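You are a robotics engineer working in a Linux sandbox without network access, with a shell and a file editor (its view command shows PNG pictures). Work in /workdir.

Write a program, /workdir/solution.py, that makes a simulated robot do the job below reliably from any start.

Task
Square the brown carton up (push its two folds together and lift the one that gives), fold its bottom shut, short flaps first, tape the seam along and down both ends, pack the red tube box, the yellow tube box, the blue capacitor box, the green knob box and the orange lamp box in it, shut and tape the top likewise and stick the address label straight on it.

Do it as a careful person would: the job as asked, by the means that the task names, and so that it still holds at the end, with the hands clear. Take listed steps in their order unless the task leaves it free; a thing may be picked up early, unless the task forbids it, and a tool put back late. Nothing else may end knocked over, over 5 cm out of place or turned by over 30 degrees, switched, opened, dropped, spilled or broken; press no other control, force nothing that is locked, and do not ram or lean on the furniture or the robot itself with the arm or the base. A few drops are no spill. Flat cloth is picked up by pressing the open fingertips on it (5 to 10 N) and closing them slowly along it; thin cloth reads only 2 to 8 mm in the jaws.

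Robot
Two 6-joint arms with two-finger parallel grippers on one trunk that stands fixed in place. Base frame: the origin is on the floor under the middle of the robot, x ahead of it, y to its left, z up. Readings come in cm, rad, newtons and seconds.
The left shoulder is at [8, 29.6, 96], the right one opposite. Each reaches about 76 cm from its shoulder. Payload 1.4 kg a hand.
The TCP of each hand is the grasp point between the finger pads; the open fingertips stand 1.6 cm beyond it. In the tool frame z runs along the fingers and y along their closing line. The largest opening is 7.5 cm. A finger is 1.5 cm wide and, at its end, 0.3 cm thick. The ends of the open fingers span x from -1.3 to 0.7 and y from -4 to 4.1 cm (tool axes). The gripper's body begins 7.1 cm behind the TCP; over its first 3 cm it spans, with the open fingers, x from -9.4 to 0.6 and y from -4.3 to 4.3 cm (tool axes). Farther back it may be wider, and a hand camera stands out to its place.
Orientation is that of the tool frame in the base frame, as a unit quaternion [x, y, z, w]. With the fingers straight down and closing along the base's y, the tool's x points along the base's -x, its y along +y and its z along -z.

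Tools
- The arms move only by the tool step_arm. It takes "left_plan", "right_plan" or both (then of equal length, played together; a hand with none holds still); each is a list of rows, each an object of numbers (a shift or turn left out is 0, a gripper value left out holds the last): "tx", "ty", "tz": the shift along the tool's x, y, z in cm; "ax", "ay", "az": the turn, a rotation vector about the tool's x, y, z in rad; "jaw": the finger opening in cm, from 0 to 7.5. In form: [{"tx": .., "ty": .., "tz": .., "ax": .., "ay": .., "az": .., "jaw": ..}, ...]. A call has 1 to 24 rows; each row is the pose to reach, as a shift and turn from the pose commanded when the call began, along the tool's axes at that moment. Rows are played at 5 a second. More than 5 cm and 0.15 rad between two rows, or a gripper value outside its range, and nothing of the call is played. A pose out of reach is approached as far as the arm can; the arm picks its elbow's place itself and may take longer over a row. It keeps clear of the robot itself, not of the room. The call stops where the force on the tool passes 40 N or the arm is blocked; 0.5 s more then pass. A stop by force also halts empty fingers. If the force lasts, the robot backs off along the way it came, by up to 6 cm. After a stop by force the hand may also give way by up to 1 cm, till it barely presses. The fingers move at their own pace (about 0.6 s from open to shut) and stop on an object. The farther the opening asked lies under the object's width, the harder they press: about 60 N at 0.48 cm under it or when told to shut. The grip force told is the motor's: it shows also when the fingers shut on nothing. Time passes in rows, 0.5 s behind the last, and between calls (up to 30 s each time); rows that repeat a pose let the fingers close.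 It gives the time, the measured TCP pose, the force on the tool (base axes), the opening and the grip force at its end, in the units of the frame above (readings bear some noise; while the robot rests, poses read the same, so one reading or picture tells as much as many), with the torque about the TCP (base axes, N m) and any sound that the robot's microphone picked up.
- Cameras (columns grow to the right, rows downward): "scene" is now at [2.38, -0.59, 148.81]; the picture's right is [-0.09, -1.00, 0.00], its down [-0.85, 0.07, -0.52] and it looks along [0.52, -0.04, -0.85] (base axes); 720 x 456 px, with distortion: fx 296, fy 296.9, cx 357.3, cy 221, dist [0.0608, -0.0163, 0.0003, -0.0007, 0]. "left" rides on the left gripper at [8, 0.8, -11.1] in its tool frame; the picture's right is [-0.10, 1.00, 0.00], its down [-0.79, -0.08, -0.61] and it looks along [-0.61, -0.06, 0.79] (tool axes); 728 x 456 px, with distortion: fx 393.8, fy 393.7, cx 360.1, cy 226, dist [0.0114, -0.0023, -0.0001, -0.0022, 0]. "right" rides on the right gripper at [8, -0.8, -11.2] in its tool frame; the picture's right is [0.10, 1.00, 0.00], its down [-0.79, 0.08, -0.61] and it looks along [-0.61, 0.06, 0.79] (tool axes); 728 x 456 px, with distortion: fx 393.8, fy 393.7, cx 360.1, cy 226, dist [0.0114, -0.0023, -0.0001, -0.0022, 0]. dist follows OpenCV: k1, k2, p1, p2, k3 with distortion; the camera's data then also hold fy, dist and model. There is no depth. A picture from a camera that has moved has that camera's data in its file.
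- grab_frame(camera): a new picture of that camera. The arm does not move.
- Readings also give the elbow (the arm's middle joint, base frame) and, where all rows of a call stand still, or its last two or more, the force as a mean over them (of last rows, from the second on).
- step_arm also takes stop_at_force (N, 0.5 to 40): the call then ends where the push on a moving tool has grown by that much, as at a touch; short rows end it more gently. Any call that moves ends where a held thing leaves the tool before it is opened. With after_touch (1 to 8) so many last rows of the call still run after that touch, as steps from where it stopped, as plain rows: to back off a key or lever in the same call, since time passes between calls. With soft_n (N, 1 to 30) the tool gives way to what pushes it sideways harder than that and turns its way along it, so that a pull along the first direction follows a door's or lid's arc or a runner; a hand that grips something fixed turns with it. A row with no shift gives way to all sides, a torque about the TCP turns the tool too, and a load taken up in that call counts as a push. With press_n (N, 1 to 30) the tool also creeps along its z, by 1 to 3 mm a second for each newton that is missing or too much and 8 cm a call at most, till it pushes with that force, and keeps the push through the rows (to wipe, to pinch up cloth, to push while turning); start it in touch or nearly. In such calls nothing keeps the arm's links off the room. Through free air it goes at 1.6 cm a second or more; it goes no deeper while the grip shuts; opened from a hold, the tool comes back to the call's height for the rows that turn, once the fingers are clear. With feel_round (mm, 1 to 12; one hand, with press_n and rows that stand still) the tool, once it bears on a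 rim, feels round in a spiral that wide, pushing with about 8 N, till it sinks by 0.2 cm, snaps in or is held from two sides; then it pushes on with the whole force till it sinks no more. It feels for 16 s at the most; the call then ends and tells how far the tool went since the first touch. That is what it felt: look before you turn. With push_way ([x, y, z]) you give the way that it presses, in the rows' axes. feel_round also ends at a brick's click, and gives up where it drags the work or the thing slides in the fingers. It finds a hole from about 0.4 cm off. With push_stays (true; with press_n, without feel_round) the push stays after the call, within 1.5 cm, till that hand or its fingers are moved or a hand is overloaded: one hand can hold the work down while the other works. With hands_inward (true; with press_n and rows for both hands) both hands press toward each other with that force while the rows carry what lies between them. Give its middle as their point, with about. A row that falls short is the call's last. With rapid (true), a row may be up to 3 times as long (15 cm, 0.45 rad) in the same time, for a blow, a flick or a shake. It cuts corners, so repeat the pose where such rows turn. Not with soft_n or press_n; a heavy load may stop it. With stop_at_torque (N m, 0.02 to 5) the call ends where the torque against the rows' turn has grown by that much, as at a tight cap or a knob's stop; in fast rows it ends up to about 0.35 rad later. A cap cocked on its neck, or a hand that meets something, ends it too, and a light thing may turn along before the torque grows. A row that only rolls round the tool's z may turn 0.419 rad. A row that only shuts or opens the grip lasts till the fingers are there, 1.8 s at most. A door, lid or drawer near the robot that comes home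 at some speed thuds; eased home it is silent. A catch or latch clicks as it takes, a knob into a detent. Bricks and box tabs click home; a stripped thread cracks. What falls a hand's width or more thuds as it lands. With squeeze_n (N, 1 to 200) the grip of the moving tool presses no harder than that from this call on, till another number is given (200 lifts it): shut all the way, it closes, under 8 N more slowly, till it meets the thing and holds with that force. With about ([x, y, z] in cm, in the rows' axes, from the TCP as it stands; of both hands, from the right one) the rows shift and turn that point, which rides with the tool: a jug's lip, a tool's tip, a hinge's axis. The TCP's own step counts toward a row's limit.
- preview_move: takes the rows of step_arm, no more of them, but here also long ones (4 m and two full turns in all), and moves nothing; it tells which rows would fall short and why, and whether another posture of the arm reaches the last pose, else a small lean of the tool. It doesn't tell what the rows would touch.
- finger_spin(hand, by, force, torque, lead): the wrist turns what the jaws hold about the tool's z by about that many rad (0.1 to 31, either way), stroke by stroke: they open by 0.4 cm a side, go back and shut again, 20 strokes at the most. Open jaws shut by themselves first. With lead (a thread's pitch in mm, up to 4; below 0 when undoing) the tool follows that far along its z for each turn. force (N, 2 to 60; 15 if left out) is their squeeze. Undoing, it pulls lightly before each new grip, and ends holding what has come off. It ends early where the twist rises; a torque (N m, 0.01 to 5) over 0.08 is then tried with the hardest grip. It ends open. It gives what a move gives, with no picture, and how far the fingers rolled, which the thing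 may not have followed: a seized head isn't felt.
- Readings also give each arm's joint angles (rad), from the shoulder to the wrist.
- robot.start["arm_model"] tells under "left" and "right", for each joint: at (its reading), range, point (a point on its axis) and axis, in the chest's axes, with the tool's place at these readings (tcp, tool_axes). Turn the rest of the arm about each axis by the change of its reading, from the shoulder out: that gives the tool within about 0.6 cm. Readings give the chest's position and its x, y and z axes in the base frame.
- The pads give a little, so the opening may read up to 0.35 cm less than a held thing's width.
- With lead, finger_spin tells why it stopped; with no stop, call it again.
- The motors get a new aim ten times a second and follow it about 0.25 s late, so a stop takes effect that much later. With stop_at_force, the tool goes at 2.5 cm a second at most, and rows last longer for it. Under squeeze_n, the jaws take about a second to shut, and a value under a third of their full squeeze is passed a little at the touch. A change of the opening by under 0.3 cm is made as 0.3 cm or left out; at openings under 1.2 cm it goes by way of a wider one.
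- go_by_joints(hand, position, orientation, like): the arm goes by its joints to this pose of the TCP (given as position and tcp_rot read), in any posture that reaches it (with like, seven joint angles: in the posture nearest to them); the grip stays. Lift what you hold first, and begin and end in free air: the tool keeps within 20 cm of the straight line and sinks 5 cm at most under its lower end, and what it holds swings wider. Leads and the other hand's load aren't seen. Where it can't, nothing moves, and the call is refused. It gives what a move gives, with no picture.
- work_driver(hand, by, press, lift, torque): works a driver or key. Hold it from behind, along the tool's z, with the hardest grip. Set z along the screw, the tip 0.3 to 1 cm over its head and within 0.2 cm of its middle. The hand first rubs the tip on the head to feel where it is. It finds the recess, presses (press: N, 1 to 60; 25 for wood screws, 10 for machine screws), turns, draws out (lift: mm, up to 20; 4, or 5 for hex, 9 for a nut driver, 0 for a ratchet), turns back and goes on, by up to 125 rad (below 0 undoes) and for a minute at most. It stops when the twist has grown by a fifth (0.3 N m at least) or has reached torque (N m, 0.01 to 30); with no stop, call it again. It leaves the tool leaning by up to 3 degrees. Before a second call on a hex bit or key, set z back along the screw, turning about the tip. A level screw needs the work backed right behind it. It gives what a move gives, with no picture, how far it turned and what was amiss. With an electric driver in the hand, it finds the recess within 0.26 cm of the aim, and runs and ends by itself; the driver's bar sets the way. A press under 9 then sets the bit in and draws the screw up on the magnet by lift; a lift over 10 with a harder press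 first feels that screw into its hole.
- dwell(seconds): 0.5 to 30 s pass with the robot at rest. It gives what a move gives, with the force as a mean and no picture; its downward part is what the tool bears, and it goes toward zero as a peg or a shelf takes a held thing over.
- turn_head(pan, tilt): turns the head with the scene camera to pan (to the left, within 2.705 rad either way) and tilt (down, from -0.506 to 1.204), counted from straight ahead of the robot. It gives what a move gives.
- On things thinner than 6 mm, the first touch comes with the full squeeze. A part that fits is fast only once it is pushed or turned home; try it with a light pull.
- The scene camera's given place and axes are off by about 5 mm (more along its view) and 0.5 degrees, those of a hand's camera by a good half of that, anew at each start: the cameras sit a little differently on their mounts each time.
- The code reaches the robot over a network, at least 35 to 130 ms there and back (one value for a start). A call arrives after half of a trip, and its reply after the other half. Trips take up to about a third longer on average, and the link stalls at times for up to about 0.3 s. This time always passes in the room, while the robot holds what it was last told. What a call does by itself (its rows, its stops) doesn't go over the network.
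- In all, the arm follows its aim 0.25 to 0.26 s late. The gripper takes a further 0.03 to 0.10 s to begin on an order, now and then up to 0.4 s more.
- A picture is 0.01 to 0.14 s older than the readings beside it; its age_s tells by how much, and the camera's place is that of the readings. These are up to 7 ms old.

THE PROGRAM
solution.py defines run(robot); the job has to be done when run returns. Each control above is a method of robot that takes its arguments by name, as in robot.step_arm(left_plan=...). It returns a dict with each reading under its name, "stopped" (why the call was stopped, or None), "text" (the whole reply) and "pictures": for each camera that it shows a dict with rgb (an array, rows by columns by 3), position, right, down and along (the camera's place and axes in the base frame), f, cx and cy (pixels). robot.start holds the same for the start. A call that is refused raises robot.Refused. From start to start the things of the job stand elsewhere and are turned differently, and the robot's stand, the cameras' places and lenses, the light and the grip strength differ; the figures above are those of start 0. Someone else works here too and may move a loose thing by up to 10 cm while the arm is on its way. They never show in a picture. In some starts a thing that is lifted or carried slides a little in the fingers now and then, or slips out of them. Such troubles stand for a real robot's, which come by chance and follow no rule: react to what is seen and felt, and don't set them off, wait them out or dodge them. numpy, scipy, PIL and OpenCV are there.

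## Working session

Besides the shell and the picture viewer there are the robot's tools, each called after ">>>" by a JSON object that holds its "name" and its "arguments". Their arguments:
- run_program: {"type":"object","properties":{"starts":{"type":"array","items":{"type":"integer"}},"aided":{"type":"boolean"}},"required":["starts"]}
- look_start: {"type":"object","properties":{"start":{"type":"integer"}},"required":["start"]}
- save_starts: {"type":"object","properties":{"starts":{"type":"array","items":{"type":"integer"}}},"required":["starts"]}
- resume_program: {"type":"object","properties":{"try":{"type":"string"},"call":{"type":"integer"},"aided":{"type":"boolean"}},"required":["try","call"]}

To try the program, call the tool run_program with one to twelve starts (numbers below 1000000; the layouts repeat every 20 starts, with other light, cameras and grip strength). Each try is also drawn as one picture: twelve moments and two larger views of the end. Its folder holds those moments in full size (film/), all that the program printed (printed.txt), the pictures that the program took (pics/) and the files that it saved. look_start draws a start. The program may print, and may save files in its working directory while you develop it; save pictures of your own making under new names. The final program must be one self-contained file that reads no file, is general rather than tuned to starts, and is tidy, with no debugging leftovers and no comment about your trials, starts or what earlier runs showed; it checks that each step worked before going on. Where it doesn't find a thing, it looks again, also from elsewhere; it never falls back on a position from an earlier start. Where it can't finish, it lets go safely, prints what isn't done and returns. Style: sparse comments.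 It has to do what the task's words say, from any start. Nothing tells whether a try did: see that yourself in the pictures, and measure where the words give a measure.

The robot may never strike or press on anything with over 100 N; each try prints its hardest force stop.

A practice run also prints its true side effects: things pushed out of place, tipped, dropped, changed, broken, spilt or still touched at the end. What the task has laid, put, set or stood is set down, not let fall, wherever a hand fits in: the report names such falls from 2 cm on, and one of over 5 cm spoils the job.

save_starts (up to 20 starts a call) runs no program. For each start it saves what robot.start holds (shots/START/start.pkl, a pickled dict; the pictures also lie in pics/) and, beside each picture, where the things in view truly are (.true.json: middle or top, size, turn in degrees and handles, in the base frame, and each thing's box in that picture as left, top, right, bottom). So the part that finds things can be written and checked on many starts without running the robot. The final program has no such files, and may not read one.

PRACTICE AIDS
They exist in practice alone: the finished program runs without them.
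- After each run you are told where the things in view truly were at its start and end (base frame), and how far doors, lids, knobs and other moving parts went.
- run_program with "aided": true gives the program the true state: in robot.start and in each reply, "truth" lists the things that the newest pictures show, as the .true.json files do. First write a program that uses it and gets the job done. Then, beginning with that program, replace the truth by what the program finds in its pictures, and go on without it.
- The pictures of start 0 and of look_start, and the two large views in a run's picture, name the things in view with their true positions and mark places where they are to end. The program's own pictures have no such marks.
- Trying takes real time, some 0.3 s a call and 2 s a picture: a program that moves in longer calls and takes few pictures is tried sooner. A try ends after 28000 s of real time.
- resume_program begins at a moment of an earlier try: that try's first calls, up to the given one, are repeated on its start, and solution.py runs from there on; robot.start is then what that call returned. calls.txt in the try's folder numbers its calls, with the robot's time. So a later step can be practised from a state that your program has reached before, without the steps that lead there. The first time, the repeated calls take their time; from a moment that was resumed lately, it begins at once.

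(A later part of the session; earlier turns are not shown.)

```bash
cd /workdir && cat src/c_sight.py
```

```text
# ---------------------------------------------------------------- things

LONG, SHORT, FLAP = 12.2, 8.6, 8.5
MIDDLE = {'flat': 74.5, 'lying': 82.7, 'inverted': 87.6, 'upright': 79.4}
FOLDS = 11.8, -28.8
BOXES = {'red': vec(10, 4, 4), 'yellow': vec(10, 4, 4), 'blue': vec(7, 4.5, 3), 'green': vec(7, 5, 3.2), 'orange': vec(6.5, 3.5, 3)}
TABLE_HALF = vec(33.2, 52.3)
HUB_RADIUS, HUB_HEIGHT = 3.55, 2.45


@dataclass(frozen=True)
class Carton:
    """x runs across and y along the seam; flaps counts those that stand up; angle is that of the flat one's corners."""
    stance: str
    x: float
    y: float
    yaw: float
    flaps: int = 0
    angle: float = 2

    @property
    def base(self):
        return vec(self.x, self.y, TABLE), rz(self.yaw)

    @property
    def middle(self):
        return vec(self.x, self.y, MIDDLE[self.stance])

    @property
    def frame(self):
        """At the height of the upper hinges."""
        return self.middle + 5.05 * Z, rz(self.yaw)

    @property
    def seam(self):
        """The frame of the side that is being shut, which faces the robot when the carton lies."""
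        return compose((self.middle, rz(self.yaw) @ ry(-90 * (self.stance == 'lying'))), (5.05 * Z, np.eye(3)))

    @property
    def end(self):
        """The frame of the right end, at its upper edge."""
        return compose(self.frame, (-LONG * Y, rx(90)))

    @property
    def shape(self):
        top = self.frame[0][2] - TABLE
        if self.stance == 'flat':
            wall = cuboid([-13.3, 13.3], vec(-1, 1) * (FOLDS[0] + self.angle / 200), [0, 0.5])
            parts = [np.vstack([wall, wall - 17 * rx(-self.angle) @ Y])]
        elif self.stance == 'lying':
            parts = [cuboid([-13.5 if self.flaps else -5.1, 13.5], [-LONG, LONG], [0, 2 * SHORT])]
        else:
            parts = [cuboid([-SHORT, SHORT], [-LONG, LONG], [0, top + FLAP * (self.flaps == 4)])]
            parts += [cuboid([x], [-LONG, LONG], [top - 1, top + FLAP]) for x in (-SHORT, SHORT) if self.flaps == 2]
        return [('brown', part) for part in parts]

    @property
    def block(self):
        return around(self.base, np.vstack([part for _, part in self.shape]))

    def at(self, point, R):
        return compose(self.frame, tip(point, R))

    def push(self, point, R, force):
        return self.at(point, R), rz(self.yaw) @ force

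    def toward(self, other, share):
        x, y, yaw = vec(self.x, self.y, self.yaw) * (1 - share) + vec(other.x, other.y, other.yaw) * share
        return replace(self, x=x, y=y, yaw=yaw)

    def near(self, other, cm, degrees):
        return np.hypot(self.x - other.x, self.y - other.y) < cm and abs(self.yaw - other.yaw) < degrees


# Tinted convex parts, height of the origin, widest turn, and the least agreement that counts as seen.
THINGS = {
    'card': ([('pale', np.array([[x, y, z] for x, z in ((0, 0), (15.4, 26.6)) for y in (-21.2, 21.2)]))], 0, 40, 0.3),
    'table': ([('pale', cuboid(*zip(-TABLE_HALF, TABLE_HALF), [0]))], 0, 8, 0.2),
    'gun': ([('tape', cylinder(0, 0, 5.25, [-2.3, HUB_HEIGHT])), ('red', cylinder(0, 0, HUB_RADIUS, [HUB_HEIGHT])),
             ('red', cuboid([-19, -5.8], [-3.85, -1.75], [-1.3, 1.3]))], 2.9, 180, 0.33),
    'label': ([('bright', cuboid([-5.7, 5.7], [-3.8, 3.8], [0]))], 7.5, 90, 0.45),
    'carton': (Carton('flat', 0, 0, 0).shape, 0, 180, 0.4),
    'paper': ([('brown', cylinder(0, 0, 6.2, [0, 30]))], 0, 0, 0.15),
    **{name: ([(name, cuboid(*zip(-size / 2, size / 2)))], size[2] / 2, 90, 0.35) for name, size in BOXES.items()}}


# ---------------------------------------------------------------- sight

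CALIBRATION_POSES = np.array([[0.15, -0.38, 2.71, -0.28, 1.71, -1.86], [0.73, -0.15, 1.56, 1.25, 2.34, -1.25],
                              [0.35, -0.1, 1.6, 1.35, 1.57, 0.2], [-0.38, -0.57, 2.45, 0.78, 0.35, 1.18],
                              [-0.05, 0.26, 1.39, 1.02, 0.67, 1.64], [-0.45, -0.7, 2.21, 1.26, 0.35, 1.28]])
HANGING = vec(0.2, 0.2, 1.65, 1.29, 1.57, 0.2)
TINTS = {'red': (8, 25, 0.45), 'orange': (54, 12, 0.6), 'yellow': (80, 12, 0.65), 'green': (144, 35, 0.35),
         'blue': (243, 45, 0.28), 'brown': (55, 60, 0.22), 'tape': (55, 60, 0.53)}
PLATFORM, RAIL = cuboid([-10, 17.7], [-43.5, 43.5], [82, 86.3]), cuboid([-9.4, 0.6], [-5.3, 5.3], [-6, -10])
JAW = np.vstack([cuboid([-0.9, 0.5], [0, 0.5], [1.75]), cuboid([-8.7, 0.6], [0, 2.4], [-5.5, -7])])


def soft(x):
    return np.clip(0.5 + x / 2, 0, 1)


def white_of(rgb):
    colours = cv2.blur(rgb, (5, 5)).reshape(-1, 3)
    low, high = np.percentile(colours.min(1), [88, 96])
    return np.median(colours[(colours.min(1) >= low) & (colours.min(1) <= high)], 0)


class Camera:
    def __init__(self, name, arm=None):
        self.name, self.arm = name, arm
        self.skew, self.white = np.zeros(6), None


class View:
    """A picture, whose camera's place follows the calibration."""

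    def __init__(self, picture, camera):
        self.rgb, self.camera, self.arm = picture['rgb'], camera, camera.arm
        self.lens = np.array([[picture['f'], 0, picture['cx']], [0, picture['fy'], picture['cy']], [0, 0, 1]])
        self.dist = np.array(picture['dist'], float)
        U, _, V = np.linalg.svd(np.column_stack([picture['right'], picture['down'], picture['along']]))
        self.mount, self.play = (np.array(picture['position']), U @ V), np.zeros(6)
        if self.arm:
            self.q = self.arm.q
            self.mount = compose(inverse(self.arm.chain(self.q)[:2]), self.mount)
        self.clear, self.maps = np.ones(self.rgb.shape[:2], np.uint8), {}
        self.settle()

    def settle(self):
        self.pose = compose(self.mount, (self.camera.skew[:3], turn(self.camera.skew[3:])))
        if self.arm:
            self.pose = compose(self.arm.pose(self.q + self.play), self.pose)

    def rays(self, pixels):
        """Unit rays in the camera's own axes."""
        flat = cv2.undistortPoints(np.reshape(pixels, (-1, 1, 2)).astype(float), self.lens, self.dist)[:, 0]
        rays = np.c_[flat, np.ones(len(flat))]
        return rays / np.linalg.norm(rays, axis=1, keepdims=True)

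    def pixels(self, points):
        x, y, z = np.moveaxis((points - self.pose[0]) @ self.pose[1], -1, 0)
        x, y = np.clip(x / np.maximum(z, 0.1), -5, 5), np.clip(y / np.maximum(z, 0.1), -5, 5)
        k1, k2, p1, p2, k3 = self.dist
        r = np.minimum(x * x + y * y, 2.5)
        gain = 1 + r * (k1 + r * (k2 + r * k3))
        u, v = x * gain + 2 * p1 * x * y + p2 * (r + 2 * x * x), y * gain + 2 * p2 * x * y + p1 * (r + 2 * y * y)
        return np.stack([u, v], -1) * self.lens.diagonal()[:2] + self.lens[:2, 2]

    def cover(self, corners):
        """The pixels that a convex solid covers."""
        mask = np.zeros(self.clear.shape, np.uint8)
        between = np.linspace(corners, corners[:, None], 7).reshape(-1, 3)
        ahead = between[(between - self.pose[0]) @ self.pose[1][:, 2] > 1]
        if len(ahead):
            cv2.fillConvexPoly(mask, cv2.convexHull(self.pixels(ahead).round().astype(np.int32)), 1)
        return mask

    def without(self, *solids, within=None):
        """The same view, blind to these solids and to all outside another."""
        view = copy.copy(self)
        view.clear = self.clear * (1 if within is None else self.cover(within))
        for corners in solids:
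            view.clear *= 1 - self.cover(corners)
        return view

    def map(self, tint):
        """1 where the picture has this tint, 0 where it has not."""
        if tint not in self.maps:
            rgb = cv2.GaussianBlur(self.rgb.astype(np.float32), (0, 0), 0.7)
            r, g, b = np.moveaxis(np.log((rgb + 4) / (self.camera.white + 4)), -1, 0)
            strength, hue = np.hypot(r - g, g - b), np.degrees(np.arctan2(g - b, r - g))
            if tint == 'pale':
                share = soft((0.25 - strength) / 0.1) * soft((g + 1.1) / 0.2)
            elif tint == 'bright':
                share = soft((b + 0.4) / 0.4)
            elif tint == 'warm':
                share = r - g
            elif tint == 'lit':
                share = soft(g / 2)
            else:
                middle, width, least = TINTS[tint]
                share = soft((strength / least - 1) / 0.4) * soft((1 - np.abs(wrap(hue - middle)) / width) / 0.3)
            self.maps[tint] = share
        return self.maps[tint]

    def sample(self, tint, pixels):
        """The tint's share at these pixels, and whether they are in sight."""
        where = np.moveaxis(pixels[..., ::-1], -1, 0)
        return map_coordinates(self.map(tint), where, order=1), map_coordinates(self.clear, where, order=0)

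    def outline(self, corners, count=48):
        """Points round a convex solid's silhouette, their outward normals in the picture, and its polygon."""
        pixels = self.pixels(corners).astype(np.float32)
        ring = cv2.convexHull(pixels, returnPoints=False)[:, 0]
        ring = np.r_[ring, ring[0]]
        sides, spans = np.diff(pixels[ring], axis=0), np.diff(corners[ring], axis=0)
        way = np.r_[0, np.linalg.norm(spans, axis=1).cumsum()]
        place = np.interp((np.arange(count) + 0.5) / count * way[-1], way, np.arange(len(ring)))
        k = np.minimum(place.astype(int), len(spans) - 1)
        normals = sides[k, ::-1] * vec(1, -1) / (np.linalg.norm(sides[k], axis=1, keepdims=True) + 1e-6)
        return corners[ring[k]] + (place - k)[:, None] * spans[k], normals, pixels[ring]

    def agreement(self, shape, pose, shifts=np.zeros((1, 3)), margin=0.5):
        """How well a shape's outlines part their tints from the rest, for each shift of the pose: 1 at best."""
        outlines, contrasts = [(tint, *self.outline(placed(pose, corners))) for tint, corners in shape], []
        for tint, points, normals, own in outlines:
            across = normals * max(1.2, margin * self.lens[0, 0] / np.linalg.norm(points.mean(0) - self.pose[0]))
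            free = np.ones(len(points), bool)
            for polygon in (polygon for same, _, _, polygon in outlines if same == tint and polygon is not own):
                free &= [cv2.pointPolygonTest(polygon, pixel, False) < 0 for pixel in (self.pixels(points) + across).tolist()]
            pixels = self.pixels(points[free] + shifts[:, None])
            (inner, outer), seen = self.sample(tint, np.array([pixels - across[free], pixels + across[free]]))
            contrasts.append((inner - outer) * seen.min(0))
        return np.hstack(contrasts).mean(1)

    def fit(self, shape, pose, reach, swing, step=1.2):
        """Shifts a pose in its xy plane by up to reach and turns it by up to swing; gives the best and its agreement."""
        radius = max(np.linalg.norm(corners[:, :2], axis=1).max() for _, corners in shape)
        while step > 0.04:
            line = np.linspace(-reach, reach, 2 * int(np.ceil(reach / step)) + 1)
            shifts = cuboid(line, line, [0]) @ pose[1].T
            turns = np.linspace(-swing, swing, 2 * int(np.ceil(np.radians(swing) * radius / step)) + 1)
            scores = np.array([self.agreement(shape, (pose[0], pose[1] @ rz(a)), shifts, 0.8 * step) for a in turns])
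            k, n = np.unravel_index(scores.argmax(), scores.shape)
            pose = pose[0] + shifts[n], pose[1] @ rz(turns[k])
            reach, swing, step = 1.2 * step, min(swing, np.degrees(1.2 * step / radius)), 0.4 * step
        return pose, self.agreement(shape, pose)[0]

    def taped(self, frame, ys):
        """For places along a frame's y, whether tape shows to both sides of it."""
        points = placed(frame, cuboid([-0.9, 0.9, -4.5, 4.5], ys, [0.2])).reshape(2, 2, -1, 3)
        tape, bare = self.sample('warm', self.pixels(points))[0]
        return tape.min(0) > bare.mean(0) + 0.03

    def features(self):
        grey = cv2.cvtColor(self.rgb, cv2.COLOR_RGB2GRAY)
        keys, marks = cv2.SIFT_create(1500, contrastThreshold=0.015, enable_precise_upscale=True).detectAndCompute(grey, None)
        return self.rays([k.pt for k in keys]), np.sqrt(marks / marks.sum(1, keepdims=True))


def match(views):
    """Rays that two views have in common: the views' numbers and the rays in each."""
    found, rows = [view.features() for view in views], []
    for i, (rays, marks) in enumerate(found):
        for j, (other_rays, other_marks) in enumerate(found[:i]):
            likeness = marks @ other_marks.T
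            second, first = np.sqrt(np.maximum(2 - 2 * np.sort(likeness, 1)[:, -2:].T, 0))
            best = likeness.argmax(1)
            good = np.flatnonzero((first < 0.75 * second) & (likeness.argmax(0)[best] == np.arange(len(best))))
            rows += [np.r_[i, j, rays[k], other_rays[best[k]]] for k in good if np.linalg.norm(rays[k] - other_rays[best[k]]) > 0.03]
    rows = np.array(rows)
    return rows[:, 0].astype(int), rows[:, 1].astype(int), rows[:, 2:5], rows[:, 5:]


def adjust(views, cameras):
    """Finds the joints' offsets and the cameras' skews at which matching rays meet; gives the points where they do."""
    i, j, a, b = match(views)
    unknowns = [(view.play, np.radians([0.1, 0.1, 0.1, 0.22, 0.22, 0.22])) for view in views if view.arm]
    for camera in cameras:
        unknowns.append((camera.skew, np.repeat([0.3, 0.006], 3) * (0.6 if camera.arm else 1)))
        if camera.arm:
            unknowns += [(camera.arm.offset, np.radians([0.3, 0.3, 0.3, 3, 3, 3])), (camera.arm.bias, np.full(3, 0.25))]

    def rays(w):
        for values, spread in unknowns:
            values[:], w = w[:len(values)] * spread, w[len(values):]
        for arm in (camera.arm for camera in cameras if camera.arm):
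            arm.bias += arm.chain(HANGING)[0] - arm.chain(HANGING + arm.offset)[0]
        for view in views:
            view.settle()
        places, frames = map(np.array, zip(*(view.pose for view in views)))
        return places[i], places[j] - places[i], np.einsum('nij,nj->ni', frames[i], a), np.einsum('nij,nj->ni', frames[j], b)

    def misses(w):
        _, base, u, v = rays(w)
        m, n = np.cross(base, u), np.cross(base, v)
        return (m * v).sum(1) / np.sqrt((m * m + n * n).sum(1))
    w, pair = np.zeros(sum(len(values) for values, _ in unknowns)), i * len(views) + j
    for scale in (0.05, 0.03, 0.02, 0.01, 0.005, 0.003, 0.002, 0.0015):
        miss = misses(w)
        slopes = np.column_stack([(misses(w + 1e-3 * e) - miss) / 1e-3 for e in np.eye(len(w))])
        for _ in range(4):
            miss = misses(w)
            weight = 1 / (1 + (miss / scale) ** 2) ** 2
            weight = weight / (1 + np.bincount(pair, weight)[pair] / 30) / min(scale, 0.005) ** 2
            w = w - np.linalg.solve(slopes.T * weight @ slopes + np.eye(len(w)), slopes.T * weight @ miss + w)
    met = np.abs(misses(w)) < 0.002
    place, base, u, v = rays(w)
    normal = np.cross(u, v)
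    square = (normal * normal).sum(1)
    return (place + u * ((np.cross(base, v) * normal).sum(1) / square)[:, None])[met & (square > 0.06)]


class Sight:
    def __init__(self, body):
        self.body = body
        self.cameras = {None: Camera('scene'), **{arm: Camera(arm.side, arm) for arm in body.arms}}
        self.poses, self.shapes = {}, {name: thing[0] for name, thing in THINGS.items()}

    def shoot(self, arm=None):
        """A new view from a hand, or from the head, blind to the robot's own parts."""
        body, camera = self.body, self.cameras[arm]
        view = View(body.robot.grab_frame(camera=camera.name)['pictures'][camera.name], camera)
        if arm:
            fingers = [(JAW + Y * arm.width / 2) * vec(1, s, 1) for s in (-1, 1)]
            return view.without(PLATFORM, *(placed(arm.pose(), part) for part in (RAIL, *fingers)))
        for other in body.arms:
            for centre, radius in zip(*other.balls(other.q)):
                depth = (centre - view.pose[0]) @ view.pose[1][:, 2]
                if depth > 5:
                    cv2.circle(view.clear, view.pixels(centre).astype(int).tolist(), int(1.2 * radius * view.lens[0, 0] / depth), 0, -1)
        return view.without(PLATFORM)

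    def sweep(self):
        """Views from the head, then from the hands on all sides."""
        body = self.body
        yield self.shoot()
        for arm in (arm for arm in body.arms if not arm.busy):
            for q in CALIBRATION_POSES:
                if body.gauge(arm)(q) > 0:
                    body.travel(arm, q, jaw=0)
                    yield self.shoot(arm)
            body.travel(arm, HOME)

    def calibrate(self):
        """Learns how the joints and cameras really stand; gives the views taken for it."""
        views = list(self.sweep())
        for camera in self.cameras.values():
            camera.white = np.median([white_of(view.rgb) for view in views if view.camera is camera], 0)
        adjust(views, self.cameras.values())
        return views

    def measure(self, name, view, reach=None):
        """A thing's pose and its agreement: within reach of where it was, or else anywhere on the table."""
        shape, level, swing, _ = THINGS[name]
        table = self.poses.get('table')
        view = view.without(*(placed(pose, corners) for other, pose in self.poses.items()
                              if other not in (name, 'table', *BOXES) for _, corners in self.shapes[other]),
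                            within=table and placed(table, cuboid(*zip(-TABLE_HALF - 3, TABLE_HALF + 3), [0, 9])))
        if reach:
            pose, step = self.poses[name], 1.2
        else:
            eye, along = view.pose[0], view.pose[1][:, 2]
            ahead = eye + along * (eye[2] - TABLE) / max(-along[2], 0.6)
            pose, reach, step = (vec(*ahead[:2], TABLE + level), rz(0)), 54, 1.4 if name in BOXES else 2
        if name == 'gun':
            pose, reach, step = view.fit(shape[:2], pose, reach, 0)[0], 1.2, 1.2
        return view.fit(shape, pose, reach, swing, step)

    def spot(self, name, views, reach=None):
        """Notes a thing's pose from the first view that shows it; tells whether one did."""
        for view in views:
            pose, score = self.measure(name, view, reach)
            if score > THINGS[name][3]:
                self.poses[name] = pose
                return True
        return False

    def flat_carton(self, views):
        """Tells the carton's ends apart by the slots between its flaps."""
        poses = [self.poses['carton'], compose(self.poses['carton'], (sum(FOLDS) * Y, rz(180)))]
        lines = cuboid(np.r_[-12:-6, 7:13], np.arange(-6, -4, 0.2), [1.1]).reshape(12, -1, 3)
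        light, seen = views[0].sample('lit', views[0].pixels(np.array([placed(pose, lines) for pose in poses])))
        P, R = poses[((light * seen).sum(1) / (seen.sum(1) + 1e-6)).min(1).argmin()]
        return Carton('flat', P[0], P[1], heading(R))

    def carton(self, view, guess, reach=6, swing=25):
        (P, R), score = view.fit(guess.shape, guess.base, reach, swing)
        return replace(guess, x=P[0], y=P[1], yaw=guess.yaw + wrap(heading(R) - guess.yaw)), score

    def gun_grip(self, arm, grip):
        """The grip as it is now, told by the round of the red hub: the gun can only slide and pitch between the pads."""
        view = self.shoot(arm)
        eye, R = compose(compose(grip, inverse(arm.pose())), view.pose)
        red = cv2.morphologyEx(np.uint8(view.map('red') > 0.5), cv2.MORPH_OPEN, np.ones((5, 5)))
        for ring in cv2.findContours(red, cv2.RETR_EXTERNAL, cv2.CHAIN_APPROX_NONE)[0]:
            if len(ring) < 200 or ring[..., 1].min() > 1:
                continue
            rays = view.rays(ring[ring[..., 1] > 2]) @ R.T
            points, good = rays[:, :2] / -rays[:, 2:], np.ones(len(rays), bool)
            for _ in range(3):
                *centre, k = np.linalg.lstsq(np.c_[2 * points, np.ones(len(points))][good], (points[good] ** 2).sum(1), rcond=None)[0]
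                radius = np.sqrt(k + np.dot(centre, centre))
                miss = np.abs(np.linalg.norm(points - centre, axis=1) - radius)
                good = miss < 3 * np.median(miss)
            x, _, z = eye + vec(*centre, -1) * HUB_RADIUS / radius - grip[0]
            rise = HUB_HEIGHT - grip[0][2]
            if np.median(miss) < 0.006 and np.hypot(x + grip[0][0], z - rise) < 3:
                along = np.sqrt(x * x + z * z - rise * rise)
                return vec(-along, *grip[0][1:]), ry(np.degrees(np.arctan2(z, x) - np.arctan2(rise, along))) @ grip[1]
        return grip
```

```bash
cd /workdir && sed -n 1,470p src/d_job.py
```

```text
# ---------------------------------------------------------------- the job

FLOOR = TABLE + 0.8
LANES = -2.4, 3
PACKING_TILTS, ALL_TILTS = (25, 15), (25, 15, 0, 35, 45, -10)
ROLLER, GUN_WEIGHT = vec(10.7, -6.1, 0), vec(-0.8, -1, 0)
GUN_BALLS = np.array([[0, 0, 0, 5.6], [6.7, -4.8, 0, 2.8], [10.2, -5.4, 0, 3]] + [[x, -2.8, 0, 1.8] for x in (-17.5, -14.5, -11.5)])
TAPING_GRIP = vec(-7.7, -2.8, -0.4), ry(-15) @ rz(180) @ DOWN
TURNING_GRIP = vec(-9.3, -2.8, -0.3), ry(-20) @ DOWN
LABEL_GRIP = tip(vec(-3.7, 0, 0), ry(-65) @ rz(-90) @ DOWN)
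LABEL_PLACE = -3.8
BULK = {'gun': {'gun': cuboid([-18.8, 5], [-5, 5], [-2.9, 3.1]), 'roller': cuboid([4, 11.8], [-7.4, -2.5], [-2.9, 3.1])},
        'label': {'label': cuboid([-5.7, 5.7], [-3.8, 3.8], [-0.3, 0.3]), 'feeder': cuboid([-2.7, 12.6], [-5.3, 5.3], [-7.5, 1.5])},
        'paper': {f'paper {k}': cuboid([-a, a], [-b, b], [0, 30]) for k, (a, b) in enumerate(((6.2, 2.6), (4.9, 4.9), (2.6, 6.2)))},
        **{name: {name: cuboid(*zip(-size / 2, size / 2))} for name, size in BOXES.items()}}


def standoff(pose):
    """Where a hand sees what it would take at this pose."""
    return compose(pose, (vec(3.5, 0, -9), np.eye(3)))


def approach(pose):
    return [standoff(pose), raised(pose, 3.5), pose]


class Job:
    def __init__(self, body, sight):
        self.body, self.sight = body, sight
        self.left, self.right = self.arms = body.arms
        self.room, self.poses = body.room, sight.poses
        self.unpacked, self.intrusions = list(BOXES), {}
        self.piles = {arm: [0, 0] for arm in self.arms}
        self.carton = self.bench = self.edges = self.gun_home = self.gun_spot = self.roller = None

    # ---- getting about

    def rate(self, arm, way, without=()):
        """How well a list of poses is within reach and clear of the room: 1.2 at best, bad below 0."""
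        solved = [arm.solve(*pose) for pose in way]
        reach = np.degrees(min(room for _, room in solved)) / 8
        return reach - 100 if reach < 0.3 else min(1.2, reach, *map(self.body.gauge(arm, without), [q for q, _ in solved]))

    def best(self, arm, options, way, without=()):
        """The option whose way rates best, the earlier of equals."""
        most, choice = -np.inf, None
        for k, option in enumerate(options):
            if most < 1.2 - 0.005 * k and (rating := self.rate(arm, way(option), without) - 0.005 * k) > most:
                most, choice = rating, option
        return choice

    def rest(self, *arms):
        for arm in arms or self.arms:
            if not arm.busy:
                self.body.travel(arm, HOME)

    def recover(self):
        """Lifts the hands, sets down what they carry and takes them out of the way; a hand on the seam stays."""
        for arm in self.arms:
            if arm.width < 0.8:
                self.drop_cargo(arm)
            if arm.busy:
                self.hold()
            elif np.abs(arm.goal - HOME).max() > 0.2:
                self.body.shift(arm, 8 * unit(2 * Z - arm.target[1][:, 2]))
        for arm in self.arms:
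            if arm.cargo:
                self.lay_gun(self.gun_spot) if arm.cargo[0] == 'gun' else self.set_down(arm, [self.stage()])
        self.rest()

    def give_up(self):
        self.left.busy = False
        for _ in range(2):
            try:
                return self.recover()
            except (Failed, self.body.robot.Refused) as trouble:
                print(f'Cannot clear the hands: {trouble}')

    def drop_cargo(self, arm):
        arm.cargo, arm.weight, arm.held = None, None, arm.held[:0]

    def tried(self, action, *args):
        """Whether an action went through; if not, the hands are made ready for another go."""
        try:
            action(*args)
            return True
        except Failed as trouble:
            print(f'Trying again: {trouble}')
            self.recover()
            return False

    def attempt(self, action, *args):
        if not any(self.tried(action, *args) for _ in range(3)):
            action(*args)

    # ---- knowing the room

    def note(self, name, pose=None):
        """Keeps a thing's pose, also as an obstacle."""
        pose = self.poses[name] = pose or self.poses[name]
        if name == 'label':
            pose = self.poses[name] = pose[0], rz(wrap(heading(pose[1]), 180))
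        self.room.update({part: around(pose, corners) for part, corners in BULK[name].items()})
        return pose

    def place(self, carton):
        self.carton, self.room['carton'] = carton, carton.block
        self.poses['carton'], self.sight.shapes['carton'] = carton.base, carton.shape

    def survey(self):
        body, room = self.body, self.room
        unknown = {'far': block(98, 0, 0, 50, 80, 31), 'low': block(50, 0, 0, 50, 80, 12), 'wall': block(0, 94, 0, 100, 50, 90)}
        room.update(unknown)
        body.note(body.robot.turn_head(pan=0, tilt=0.98))
        self.rest()
        views = self.sight.calibrate()
        for name in THINGS:
            if not (self.sight.spot(name, views) or self.sight.spot(name, self.sight.sweep())):
                raise Failed(f'the {name} is nowhere to be seen')
        del room['far'], room['low']
        x, y, _ = self.poses['table'][0]
        self.edges = x - TABLE_HALF[0], y + TABLE_HALF[1], y - TABLE_HALF[1]
        room['wall'] = block(0, self.edges[1] + 50, 0, 100, 50, 90)
        room['card'] = *compose(self.poses['card'], (vec(7.7, 0, 13.3), ry(30))), vec(0.8, 21.4, 15.4)
        for name in ('gun', 'paper', 'label', *BOXES):
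            self.note(name)
        self.place(self.sight.flat_carton(views))
        self.bench = max(product(np.arange(41, 33, -1.0), np.arange(0, -6, -1.0)), key=self.bench_merit)

    def bench_merit(self, spot):
        x, y = spot
        wrist = np.linalg.norm(self.poses['paper'][0][:2] - (x + 9.3, y + 34.7)) - 10
        return min(self.leeway(block(x, y, 0, 14, 12.6)), wrist, x - self.edges[0] - 9, 1.5) + 0.05 * x + 0.15 * y

    @property
    def aslant(self):
        """The carton's place and yaw at which the wrists can do the long flaps and the label."""
        return max(self.bench[0] - 1.5, 37), min(self.bench[1], -3), 19

    def leeway(self, zone):
        """Distance of a zone from the things that have to stay where they are."""
        P, R, _ = self.room['card']
        card = P - 10 * R[:, 2], R, vec(0.8, 21.4, 5.4)
        return min(apart(zone, other) for other in (card, self.room['label'], self.room['feeder'], self.room['paper 1']))

    def search(self, name):
        self.rest()
        if not self.sight.spot(name, self.sight.sweep()):
            raise Failed(f'the {name} is nowhere to be seen')
        return self.note(name)

    def look(self):
        """Measures the carton, with the hands out of the way."""
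        self.rest()
        view = self.sight.shoot()
        guesses, fits = [self.carton], []
        if self.carton.stance == 'flat' and self.carton.angle > 2:
            guesses = [replace(self.carton, angle=angle) for angle in range(3, 106, 4)]
        for reach, swing in ((5, 20), (14, 60), (26, 30)):
            fits += [self.sight.carton(view, guess, reach, swing) for guess in guesses]
            carton, score = max(fits, key=lambda fit: fit[1])
            if score > 0.5:
                break
        if score < 0.42:
            raise Failed(f'the carton is not {self.carton.stance} as it should be')
        self.place(carton)
        self.catch_up(view)
        return view

    def catch_up(self, view):
        """Notes the boxes that someone has moved."""
        for name in (name for name in self.unpacked if name in self.room):
            pose, score = self.sight.measure(name, view, 12)
            if score > 0.6 and np.linalg.norm(pose[0] - self.poses[name][0]) > 1.5:
                self.note(name, pose)

    def shows(self, view, carton):
        """Whether a view shows this state of the carton rather than the one last noted."""
        found, score = self.sight.carton(view, carton)
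        if not carton.flaps:
            return view.taped(found.seam, range(-8, 9, 2)).mean() > 0.5
        return score > self.sight.carton(view, self.carton)[1]

    def reach_for(self, arm, name, grips, opening):
        """Looks at a thing from close by and brings the open hand round it; gives the grip taken."""
        body, without = self.body, ['table', *BULK[name]]
        for _ in range(5):
            before = self.poses[name]
            grip = self.best(arm, grips, lambda g: approach(compose(before, g)), without)
            body.travel(arm, standoff(compose(before, grip)), jaw=7)
            if not self.sight.spot(name, [self.sight.shoot(arm)], 12):
                self.search(name)
                continue
            P, R = self.poses[name]
            pose = self.note(name, (P, before[1] @ rz(wrap(heading(R) - heading(before[1]), 360 if name == 'gun' else 180))))
            if np.linalg.norm(P - before[0]) < 2 and pose[1][:, 0] @ before[1][:, 0] > 0.98:
                break
        else:
            raise Failed(f'the {name} is not where it seemed to be')
        pose = compose(pose, grip)
        body.move(arm, raised(pose, 3.5), speed=1.5, jaws={arm: opening})
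        body.settle(arm)
        body.move(arm, pose, speed=0.8)
        return grip

    def stroke(self, ways, force):
        """Sets closed fingertips down on something and draws it along lists of poses."""
        body = self.body
        for arm, way in ways.items():
            body.travel(arm, raised(way[0], 4), jaw=0)
        body.glide({arm: raised(way[0], 1.5) for arm, way in ways.items()}, speed=1)
        body.settle(*ways)
        body.glide({arm: way[0] for arm, way in ways.items()}, speed=0.6)
        body.press({arm: -force * Z for arm in ways})
        rows = [[(b, force * (0.5 * unit(b[0] - a[0] + 1e-6) - Z)) for a, b in zip(way, way[1:])] for way in ways.values()]
        body.track([dict(zip(ways, row)) for row in zip(*rows)])
        body.press({arm: 0 * Z for arm in ways}, 4)
        body.glide({arm: raised(way[-1], 5) for arm, way in ways.items()})

    # ---- squaring up

    def flat_way(self, goal):
        """The flat carton's way to a goal: it turns about its middle before, while or after it shifts."""
        start, middle = self.carton, sum(FOLDS) / 2 * Y
        ends = [placed(carton.base, middle) for carton in (start, goal)]
        n = 4 + int(np.linalg.norm(ends[1] - ends[0]) + abs(goal.yaw - start.yaw) / 3)
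        ways = []
        for shifting, turning in (((0, 1), (0, 1)), ((0, 0.35), (0.25, 1)), ((0.5, 1), (0, 0.5))):
            ways.append([])
            for share in np.linspace(0, 1, n):
                yaw = np.interp(share, turning, (start.yaw, goal.yaw))
                x, y, _ = ends[0] + (ends[1] - ends[0]) * np.interp(share, shifting, (0, 1)) - rz(yaw) @ middle
                ways[-1].append(Carton('flat', x, y, yaw))
        return max(ways, key=lambda way: sum(min(self.leeway(carton.block), 1.5) for carton in way))

    def lay_out(self):
        """Clears the bench and draws the flat carton onto it."""
        x, y = min(self.bench[0], 38), self.bench[1]
        while x > 32.5 and self.leeway(block(x, y + 4, 0, 13.6, 16.3)) < 0.7:
            x -= 0.5
        goal = replace(self.carton, x=x, y=y, yaw=0)
        for _ in range(4):
            way = self.flat_way(goal)
            self.make_room([carton.block for carton in way[len(way) // 4::3] + [goal]] + [block(x, y - 31, 0, 7, 9)])
            self.look()
            if self.carton.near(goal, *((2, 5.5) if self.carton.angle < 5 else (4, 10))):
                return self.fetch_far_boxes()
            way = self.flat_way(goal)

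            def poses(arm, point):
                points = [placed(carton.base, vec(*point, 1.1)) for carton in way]
                return [tip(P, rz(np.degrees(np.arctan2(*(P - arm.base)[1::-1]))) @ ry(-6) @ DOWN) for P in points]
            ways = {}
            for arm in self.arms:
                points = [(a, sum(FOLDS) / 2 - arm.sign * b) for b in (17, 14, 11, 8, 5) for a in (0, -10, 10)]
                ways[arm] = poses(arm, self.best(arm, points, lambda point: poses(arm, point)[::2], ['carton', 'table']))
            self.stroke(ways, 8)
            self.place(goal)
            self.look()
        raise Failed('the flat carton does not slide')

    def push_folds(self, height, force):
        """Pushes the two folds together, lifts the right one and bends the corners past square, so that they stay."""
        body, left, right, c = self.body, self.left, self.right, self.carton
        (a, b), W, opening = FOLDS, rz(c.yaw), 2 * height - 0.6

        def stop(y, z, fy=0, fz=0):
            return compose(c.base, tip(vec(0, y, z), rx(-35) @ ry(-10) @ DOWN)), W @ vec(0, fy, fz)

        def corner(angle, fy=0, fz=0, dy=0, dz=0):
            """The upper finger at the right fold: first its edge, then its face, leaning over the corner."""
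            tilt, lean, beyond = (np.interp(angle, [12, 45, 90, 135], v) for v in ([30, -8, -28, -33], [10, 15, 25, 33], [0, 1.5, 2.2, 2.2]))
            G = rx(tilt) @ ry(-lean) @ DOWN
            point = vec(0, a - FOLDS[0] + b + 17 + dy, level + dz) - 17 * rx(-angle) @ Y
            return compose(c.base, (point - G @ vec(0, opening / 2 + 0.3 + 0.2 * beyond, TIP - beyond), G)), W @ vec(0, fy, fz)

        def both(angle, force, **shift):
            _, fy, fz = force * unit(24 * Y + 17 * rx(-angle) @ Y)
            return {left: stop(a, low, -0.8 * fy, -5), right: corner(angle, fy, fz, **shift)}

        def span():
            P, R = right.pose()
            return np.linalg.norm(left.tip - P - R @ vec(0, opening / 2, TIP))
        # The fold gives only to a push at the height of its crease: the lower fingertip on the table sets that.
        flat, level = c.angle < 6, height - 0.6
        angle = 2 if flat else c.angle
        body.travel(left, stop(a + 0.9, 4)[0], jaw=0)
        body.travel(right, corner(angle, dy=-0.7 if flat else -2, dz=3.8 * flat)[0], jaw=opening)
        body.jaws({right: opening})
        body.settle(left, right)
        body.track([{left: stop(a + 0.9, h + 0.2), right: corner(angle, dy=-0.7, dz=h * flat)} for h in steps(3.8, 0, 6)])
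        body.press({left: -6 * Z, right: -2.5 * flat * Z}, 4)
        _, a, low = placed(inverse(c.base), left.tip) - 0.25 * Y
        gap = a - FOLDS[0] + 0.7
        body.track([{left: stop(a + 0.25, low, -4 * s, -6), right: corner(angle, 6 * s * flat, -2.5 * flat, dy=gap * (s - 1))} for s in steps(0, 1, 8)])
        a += 0.25
        if flat:
            before = span()
            body.track([both(x, 8) for x in steps(2, 9, 5)] + [both(9, f) for f in steps(8, force, 6)]
                       + [both(x, np.interp(x, [14, 28], [force, 7])) for x in steps(9, 30, 14)])
            if span() > before - 0.6:
                body.track([both(x, 3) for x in steps(30, 3, 10)])
                body.glide({left: stop(a + 2, 3)[0], right: corner(2, dy=-2, dz=3)[0]}, speed=0.6)
                return print('Trying again: the fold does not give')
            angle = 30
        self.place(replace(c, angle=90))
        body.track([both(x, np.interp(x - angle, [0, 15], [7 if flat else 2, 6])) for x in steps(angle, 88, 3 + int(88 - angle) // 3)])
        body.press({left: W @ vec(0, -2, -4), right: W @ vec(0, 4, -10)})
        body.press({left: 0 * Z})
        body.move(left, stop(a + 4, 4)[0], speed=0.7)
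        body.move(left, stop(a + 10, 16)[0])
        self.rest(left)
        body.track([{right: corner(x, np.interp(x, [88, 112], [4, 0]), -np.interp(x, [88, 112, 138], [10, 8, 6]))} for x in steps(88, 138, 22)])
        body.wait(10)
        body.track([{right: corner(x, 0, -np.interp(x, [85, 138], [0, 4]), dz=np.interp(x, [65, 90], [2, 0]))} for x in steps(138, 65, 24)])
        body.shift(right, W @ vec(0, -3, 4), speed=0.8)

    def square_up(self):
        for height, force in ((0.95, 18), (1.1, 21), (0.85, 24), (1.2, 24), (1, 26)):
            self.attempt(self.lay_out)
            self.tried(self.push_folds, height, force)
            self.look()
            if self.carton.angle > 68:
                return self.place(replace(self.carton, stance='lying', flaps=4))
        raise Failed('the carton does not square up')

    # ---- moving the carton

    def flank(self, arm, cartons, depth):
        """How an open hand leans against its end of the carton."""
        options = [ry(pitch) @ rx(arm.sign * lean) @ rz(roll) @ DOWN for roll in (-90, 90) for lean in (45, 35) for pitch in (0, -8)]
        return self.best(arm, options, lambda R: [c.at(vec(0, -arm.sign * (LONG + 3), depth), R) for c in cartons], ['carton'])

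    def slide(self, goal):
        """Takes the carton between both open hands and slides it."""
        body, start = self.body, self.carton
        depth = -7 if start.stance == 'inverted' else -2.5
        grips = {arm: self.flank(arm, (start, goal), depth) for arm in self.arms}

        def hands(carton, gap, force=0, up=0):
            return {arm: carton.push(vec(0, -arm.sign * (LONG + 0.2 + gap), depth + up), R, arm.sign * force * Y)
                    for arm, R in grips.items()}
        for arm, (pose, _) in hands(start, 4, up=4).items():
            body.travel(arm, pose, jaw=6)
        n = 3 + int(np.linalg.norm(goal.middle - start.middle) + abs(goal.yaw - start.yaw) / 3)
        body.track([hands(start, g, up=max(0, 2 * g - 4)) for g in steps(4, 0, 8)] + [hands(start, 0, f) for f in steps(0, 8, 4)]
                   + [hands(start.toward(goal, s), 0, 8) for s in steps(0, 1, n)]
                   + [hands(goal, 0, f) for f in steps(8, 0, 4)] + [hands(goal, g, up=g) for g in steps(0, 4, 5)])
        self.place(goal)
        self.look()

    def bring(self, x, y, yaw, cm, degrees):
        goal = replace(self.carton, x=x, y=y, yaw=yaw)
        for share in (1, 1.5):
            if not self.carton.near(goal, cm, degrees):
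                self.slide(self.carton.toward(goal, share))
        if not self.carton.near(goal, cm + 2, degrees + 5):
            raise Failed('the carton does not slide')

    def spin(self, by):
        """One clockwise stroke with a fingertip at each of two opposite corners."""
        body, start = self.body, self.carton
        normal = wrap(start.yaw + 65, 90) - 65
        wall, half = (SHORT, LONG) if abs(wrap(normal - start.yaw, 180)) < 45 else (LONG, SHORT)
        by = min(by, normal + 118)
        drift = vec(self.aslant[0] + 1, self.bench[1]) - start.middle[:2]
        drift *= min(1, by / 25 / max(np.linalg.norm(drift), 0.1))
        goal = replace(start, x=start.x + drift[0], y=start.y + drift[1], yaw=start.yaw - by)

        def pose(arm, R, share, gap=0, up=0):
            frame = start.toward(goal, share).frame[0], rz(normal - by * share)
            return compose(frame, tip(vec(arm.sign * (wall + 0.7 + gap), -arm.sign * (half - 3.2), up - 2.5), R))
        options = {self.right: [rz(a) @ ry(-b) @ rz(c) @ DOWN for a, b, c in ((105, 45, 0), (105, 40, -30), (90, 30, -30))],
                   self.left: [rz(a) @ ry(-b) @ rz(c) @ DOWN for a, b, c in ((45, 45, 0), (60, 40, 0), (30, 50, -30), (45, 40, 30), (45, 30, 0), (45, 20, 0))]}
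        grips = {arm: self.best(arm, Rs, lambda R: [pose(arm, R, s, 2.5 * (s in (0, 1))) for s in np.linspace(0, 1, 7)], ['carton'])
                 for arm, Rs in options.items()}

        def hands(*args):
            return {arm: (pose(arm, R, *args), None) for arm, R in grips.items()}
        for arm, (P, _) in hands(0, 2.5, 5).items():
            body.travel(arm, P, jaw=0)
        body.track([hands(0, 2.5, z) for z in steps(5, 0, 4)] + [hands(0, g) for g in steps(2.5, 0, 4)]
                   + [hands(s) for s in steps(0, 1, 2 + int(by / 3.5))]
                   + [hands(1, g) for g in steps(0, 2, 3)] + [hands(1, 2, z) for z in steps(0, 5, 4)])
        self.place(goal)
        self.look()

    def turn_round(self, yaw):
        """Half a turn on the table; the carton's frame is then turned back, to about this yaw."""
        for _ in range(6):
            if self.carton.yaw + 180 < yaw + 12:
                return self.place(replace(self.carton, yaw=self.carton.yaw + 180))
            self.spin(self.carton.yaw + 183 - yaw)
        raise Failed('the carton does not turn')

    def tumble(self, stance, flaps, pitch, grip):
        """Lifts the carton between both hands at grip (ahead of, above its middle) and rolls it by pitch."""
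        self.make_room()
        body, start, goal = self.body, self.carton, Carton(stance, *self.bench, 0, flaps)
        ends = (start.middle + rz(start.yaw) @ vec(grip[0], 0, grip[1]), goal.middle + ry(pitch) @ vec(grip[0], 0, grip[1]))
        high = max(ends[0][2], ends[1][2]) + (4.5 if 'inverted' in (start.stance, stance) else 4)

        def hands(way, share, gap=0, force=0, z=None, weight=0):
            carton = start.toward(goal, way)
            W = rz(carton.yaw)
            point = carton.middle + W @ ry(pitch * share) @ vec(grip[0], 0, grip[1])
            point[2] = (ends[int(share)][2] if z is None else z) + max(0, 2 * gap - 3)
            return {arm: (tip(point - arm.sign * (LONG + 0.2 + gap) * W[:, 1],
                              W @ ry(middle + pitch * (share - 0.5)) @ rx(arm.sign * (78 - 2 * gap)) @ rz(-arm.sign * 90) @ DOWN),
                          arm.sign * force * W[:, 1] + weight * Z) for arm in self.arms}

        def carried(s):
            return hands(np.interp(s, [0.04, 0.3], [0, 1]), np.interp(s, [0.12, 0.88], [0, 1]), 0, 10, weight=1.3,
                         z=np.interp(s, [0, 0.28, 0.72, 1], [ends[0][2], high, high, ends[1][2] + 1]))
        merits, gauges = {}, {arm: body.gauge(arm, ['carton', 'table']) for arm in self.arms}
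        for middle in range(-42, -13, 4):
            frames = [hands(0, 0, 3.5), *map(carried, np.linspace(0, 1, 9)), hands(1, 1, 2)]
            solved = [(arm, *arm.solve(*pose)) for frame in frames for arm, (pose, _) in frame.items()]
            merits[middle] = sum(min(room - 0.15, 0) + 0.1 * min(gauges[arm](q) - 0.5, 0) for arm, q, room in solved)
        middle = max(merits, key=lambda m: merits[m] - 1e-4 * abs(m + 30))
        for arm, (pose, _) in hands(0, 0, 3.5).items():
            body.travel(arm, pose, jaw=4)
        body.track([hands(0, 0, g) for g in steps(3.5, 0, 10)] + [hands(0, 0, 0, f) for f in steps(0, 10, 6)])
        floor = ends[1][2] - 0.3
        body.track([carried(s) for s in steps(0, 1, 38)] + [hands(1, 1, 0, 10, floor + u, u) for u in steps(1.3, 0, 5)])
        body.track([hands(1, 1, 0, f, floor) for f in steps(10, 0, 5)] + [hands(1, 1, g) for g in steps(0, 3.5, 7)])
        self.place(goal)
        if self.shows(self.look(), start):
            self.place(start)
            self.look()
            raise Failed('the carton has not turned over')

    def turn_bottom_up(self):
        self.attempt(self.tumble, 'inverted', 4, 90, (0, 0))

    def stand_upright(self):
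        self.attempt(self.tumble, 'lying', 0, -90, (0, -1.3))
        self.attempt(self.tumble, 'upright', 4, -90, (2.6, 2.5))

    # ---- boxes

    def box_grips(self, name, tilts):
        size = BOXES[name]
        return [(rz(flip) @ vec(along, 0, 2.4 - size[2] / 2), rz(flip) @ ry(-tilt) @ DOWN)
                for tilt in tilts for along in (0, -size[0] / 5, size[0] / 5) for flip in (0, 180)]

    def room_to_grip(self, arm, name, pose, tilts):
        arm.width, width = min(BOXES[name][1] + 2.2, 7.5), arm.width
        rating = max(self.rate(arm, approach(compose(pose, grip)), [name, 'table']) for grip in self.box_grips(name, tilts))
        arm.width = width
        return rating

    def packable(self, arm, name, pose):
        """How well a box can be taken from this pose once the carton stands upright."""
        self.room['upright'] = Carton('upright', *self.bench, 0, 4).block
        rating = self.room_to_grip(arm, name, pose, PACKING_TILTS)
        del self.room['upright']
        return rating

    def arm_for(self, name, tilts):
        pose = self.poses[name]
        arm = max(self.arms, key=lambda a: min(self.room_to_grip(a, name, pose, tilts), 0.5) - 0.2 * a.sign * np.sign(pose[0][1] + 10))
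        self.rest(self.right if arm is self.left else self.left)
        return arm

    def draw_out(self, name):
        """Draws a box by its top to where the fingers fit round it."""
        body, (P, R, half) = self.body, self.room[name]
```

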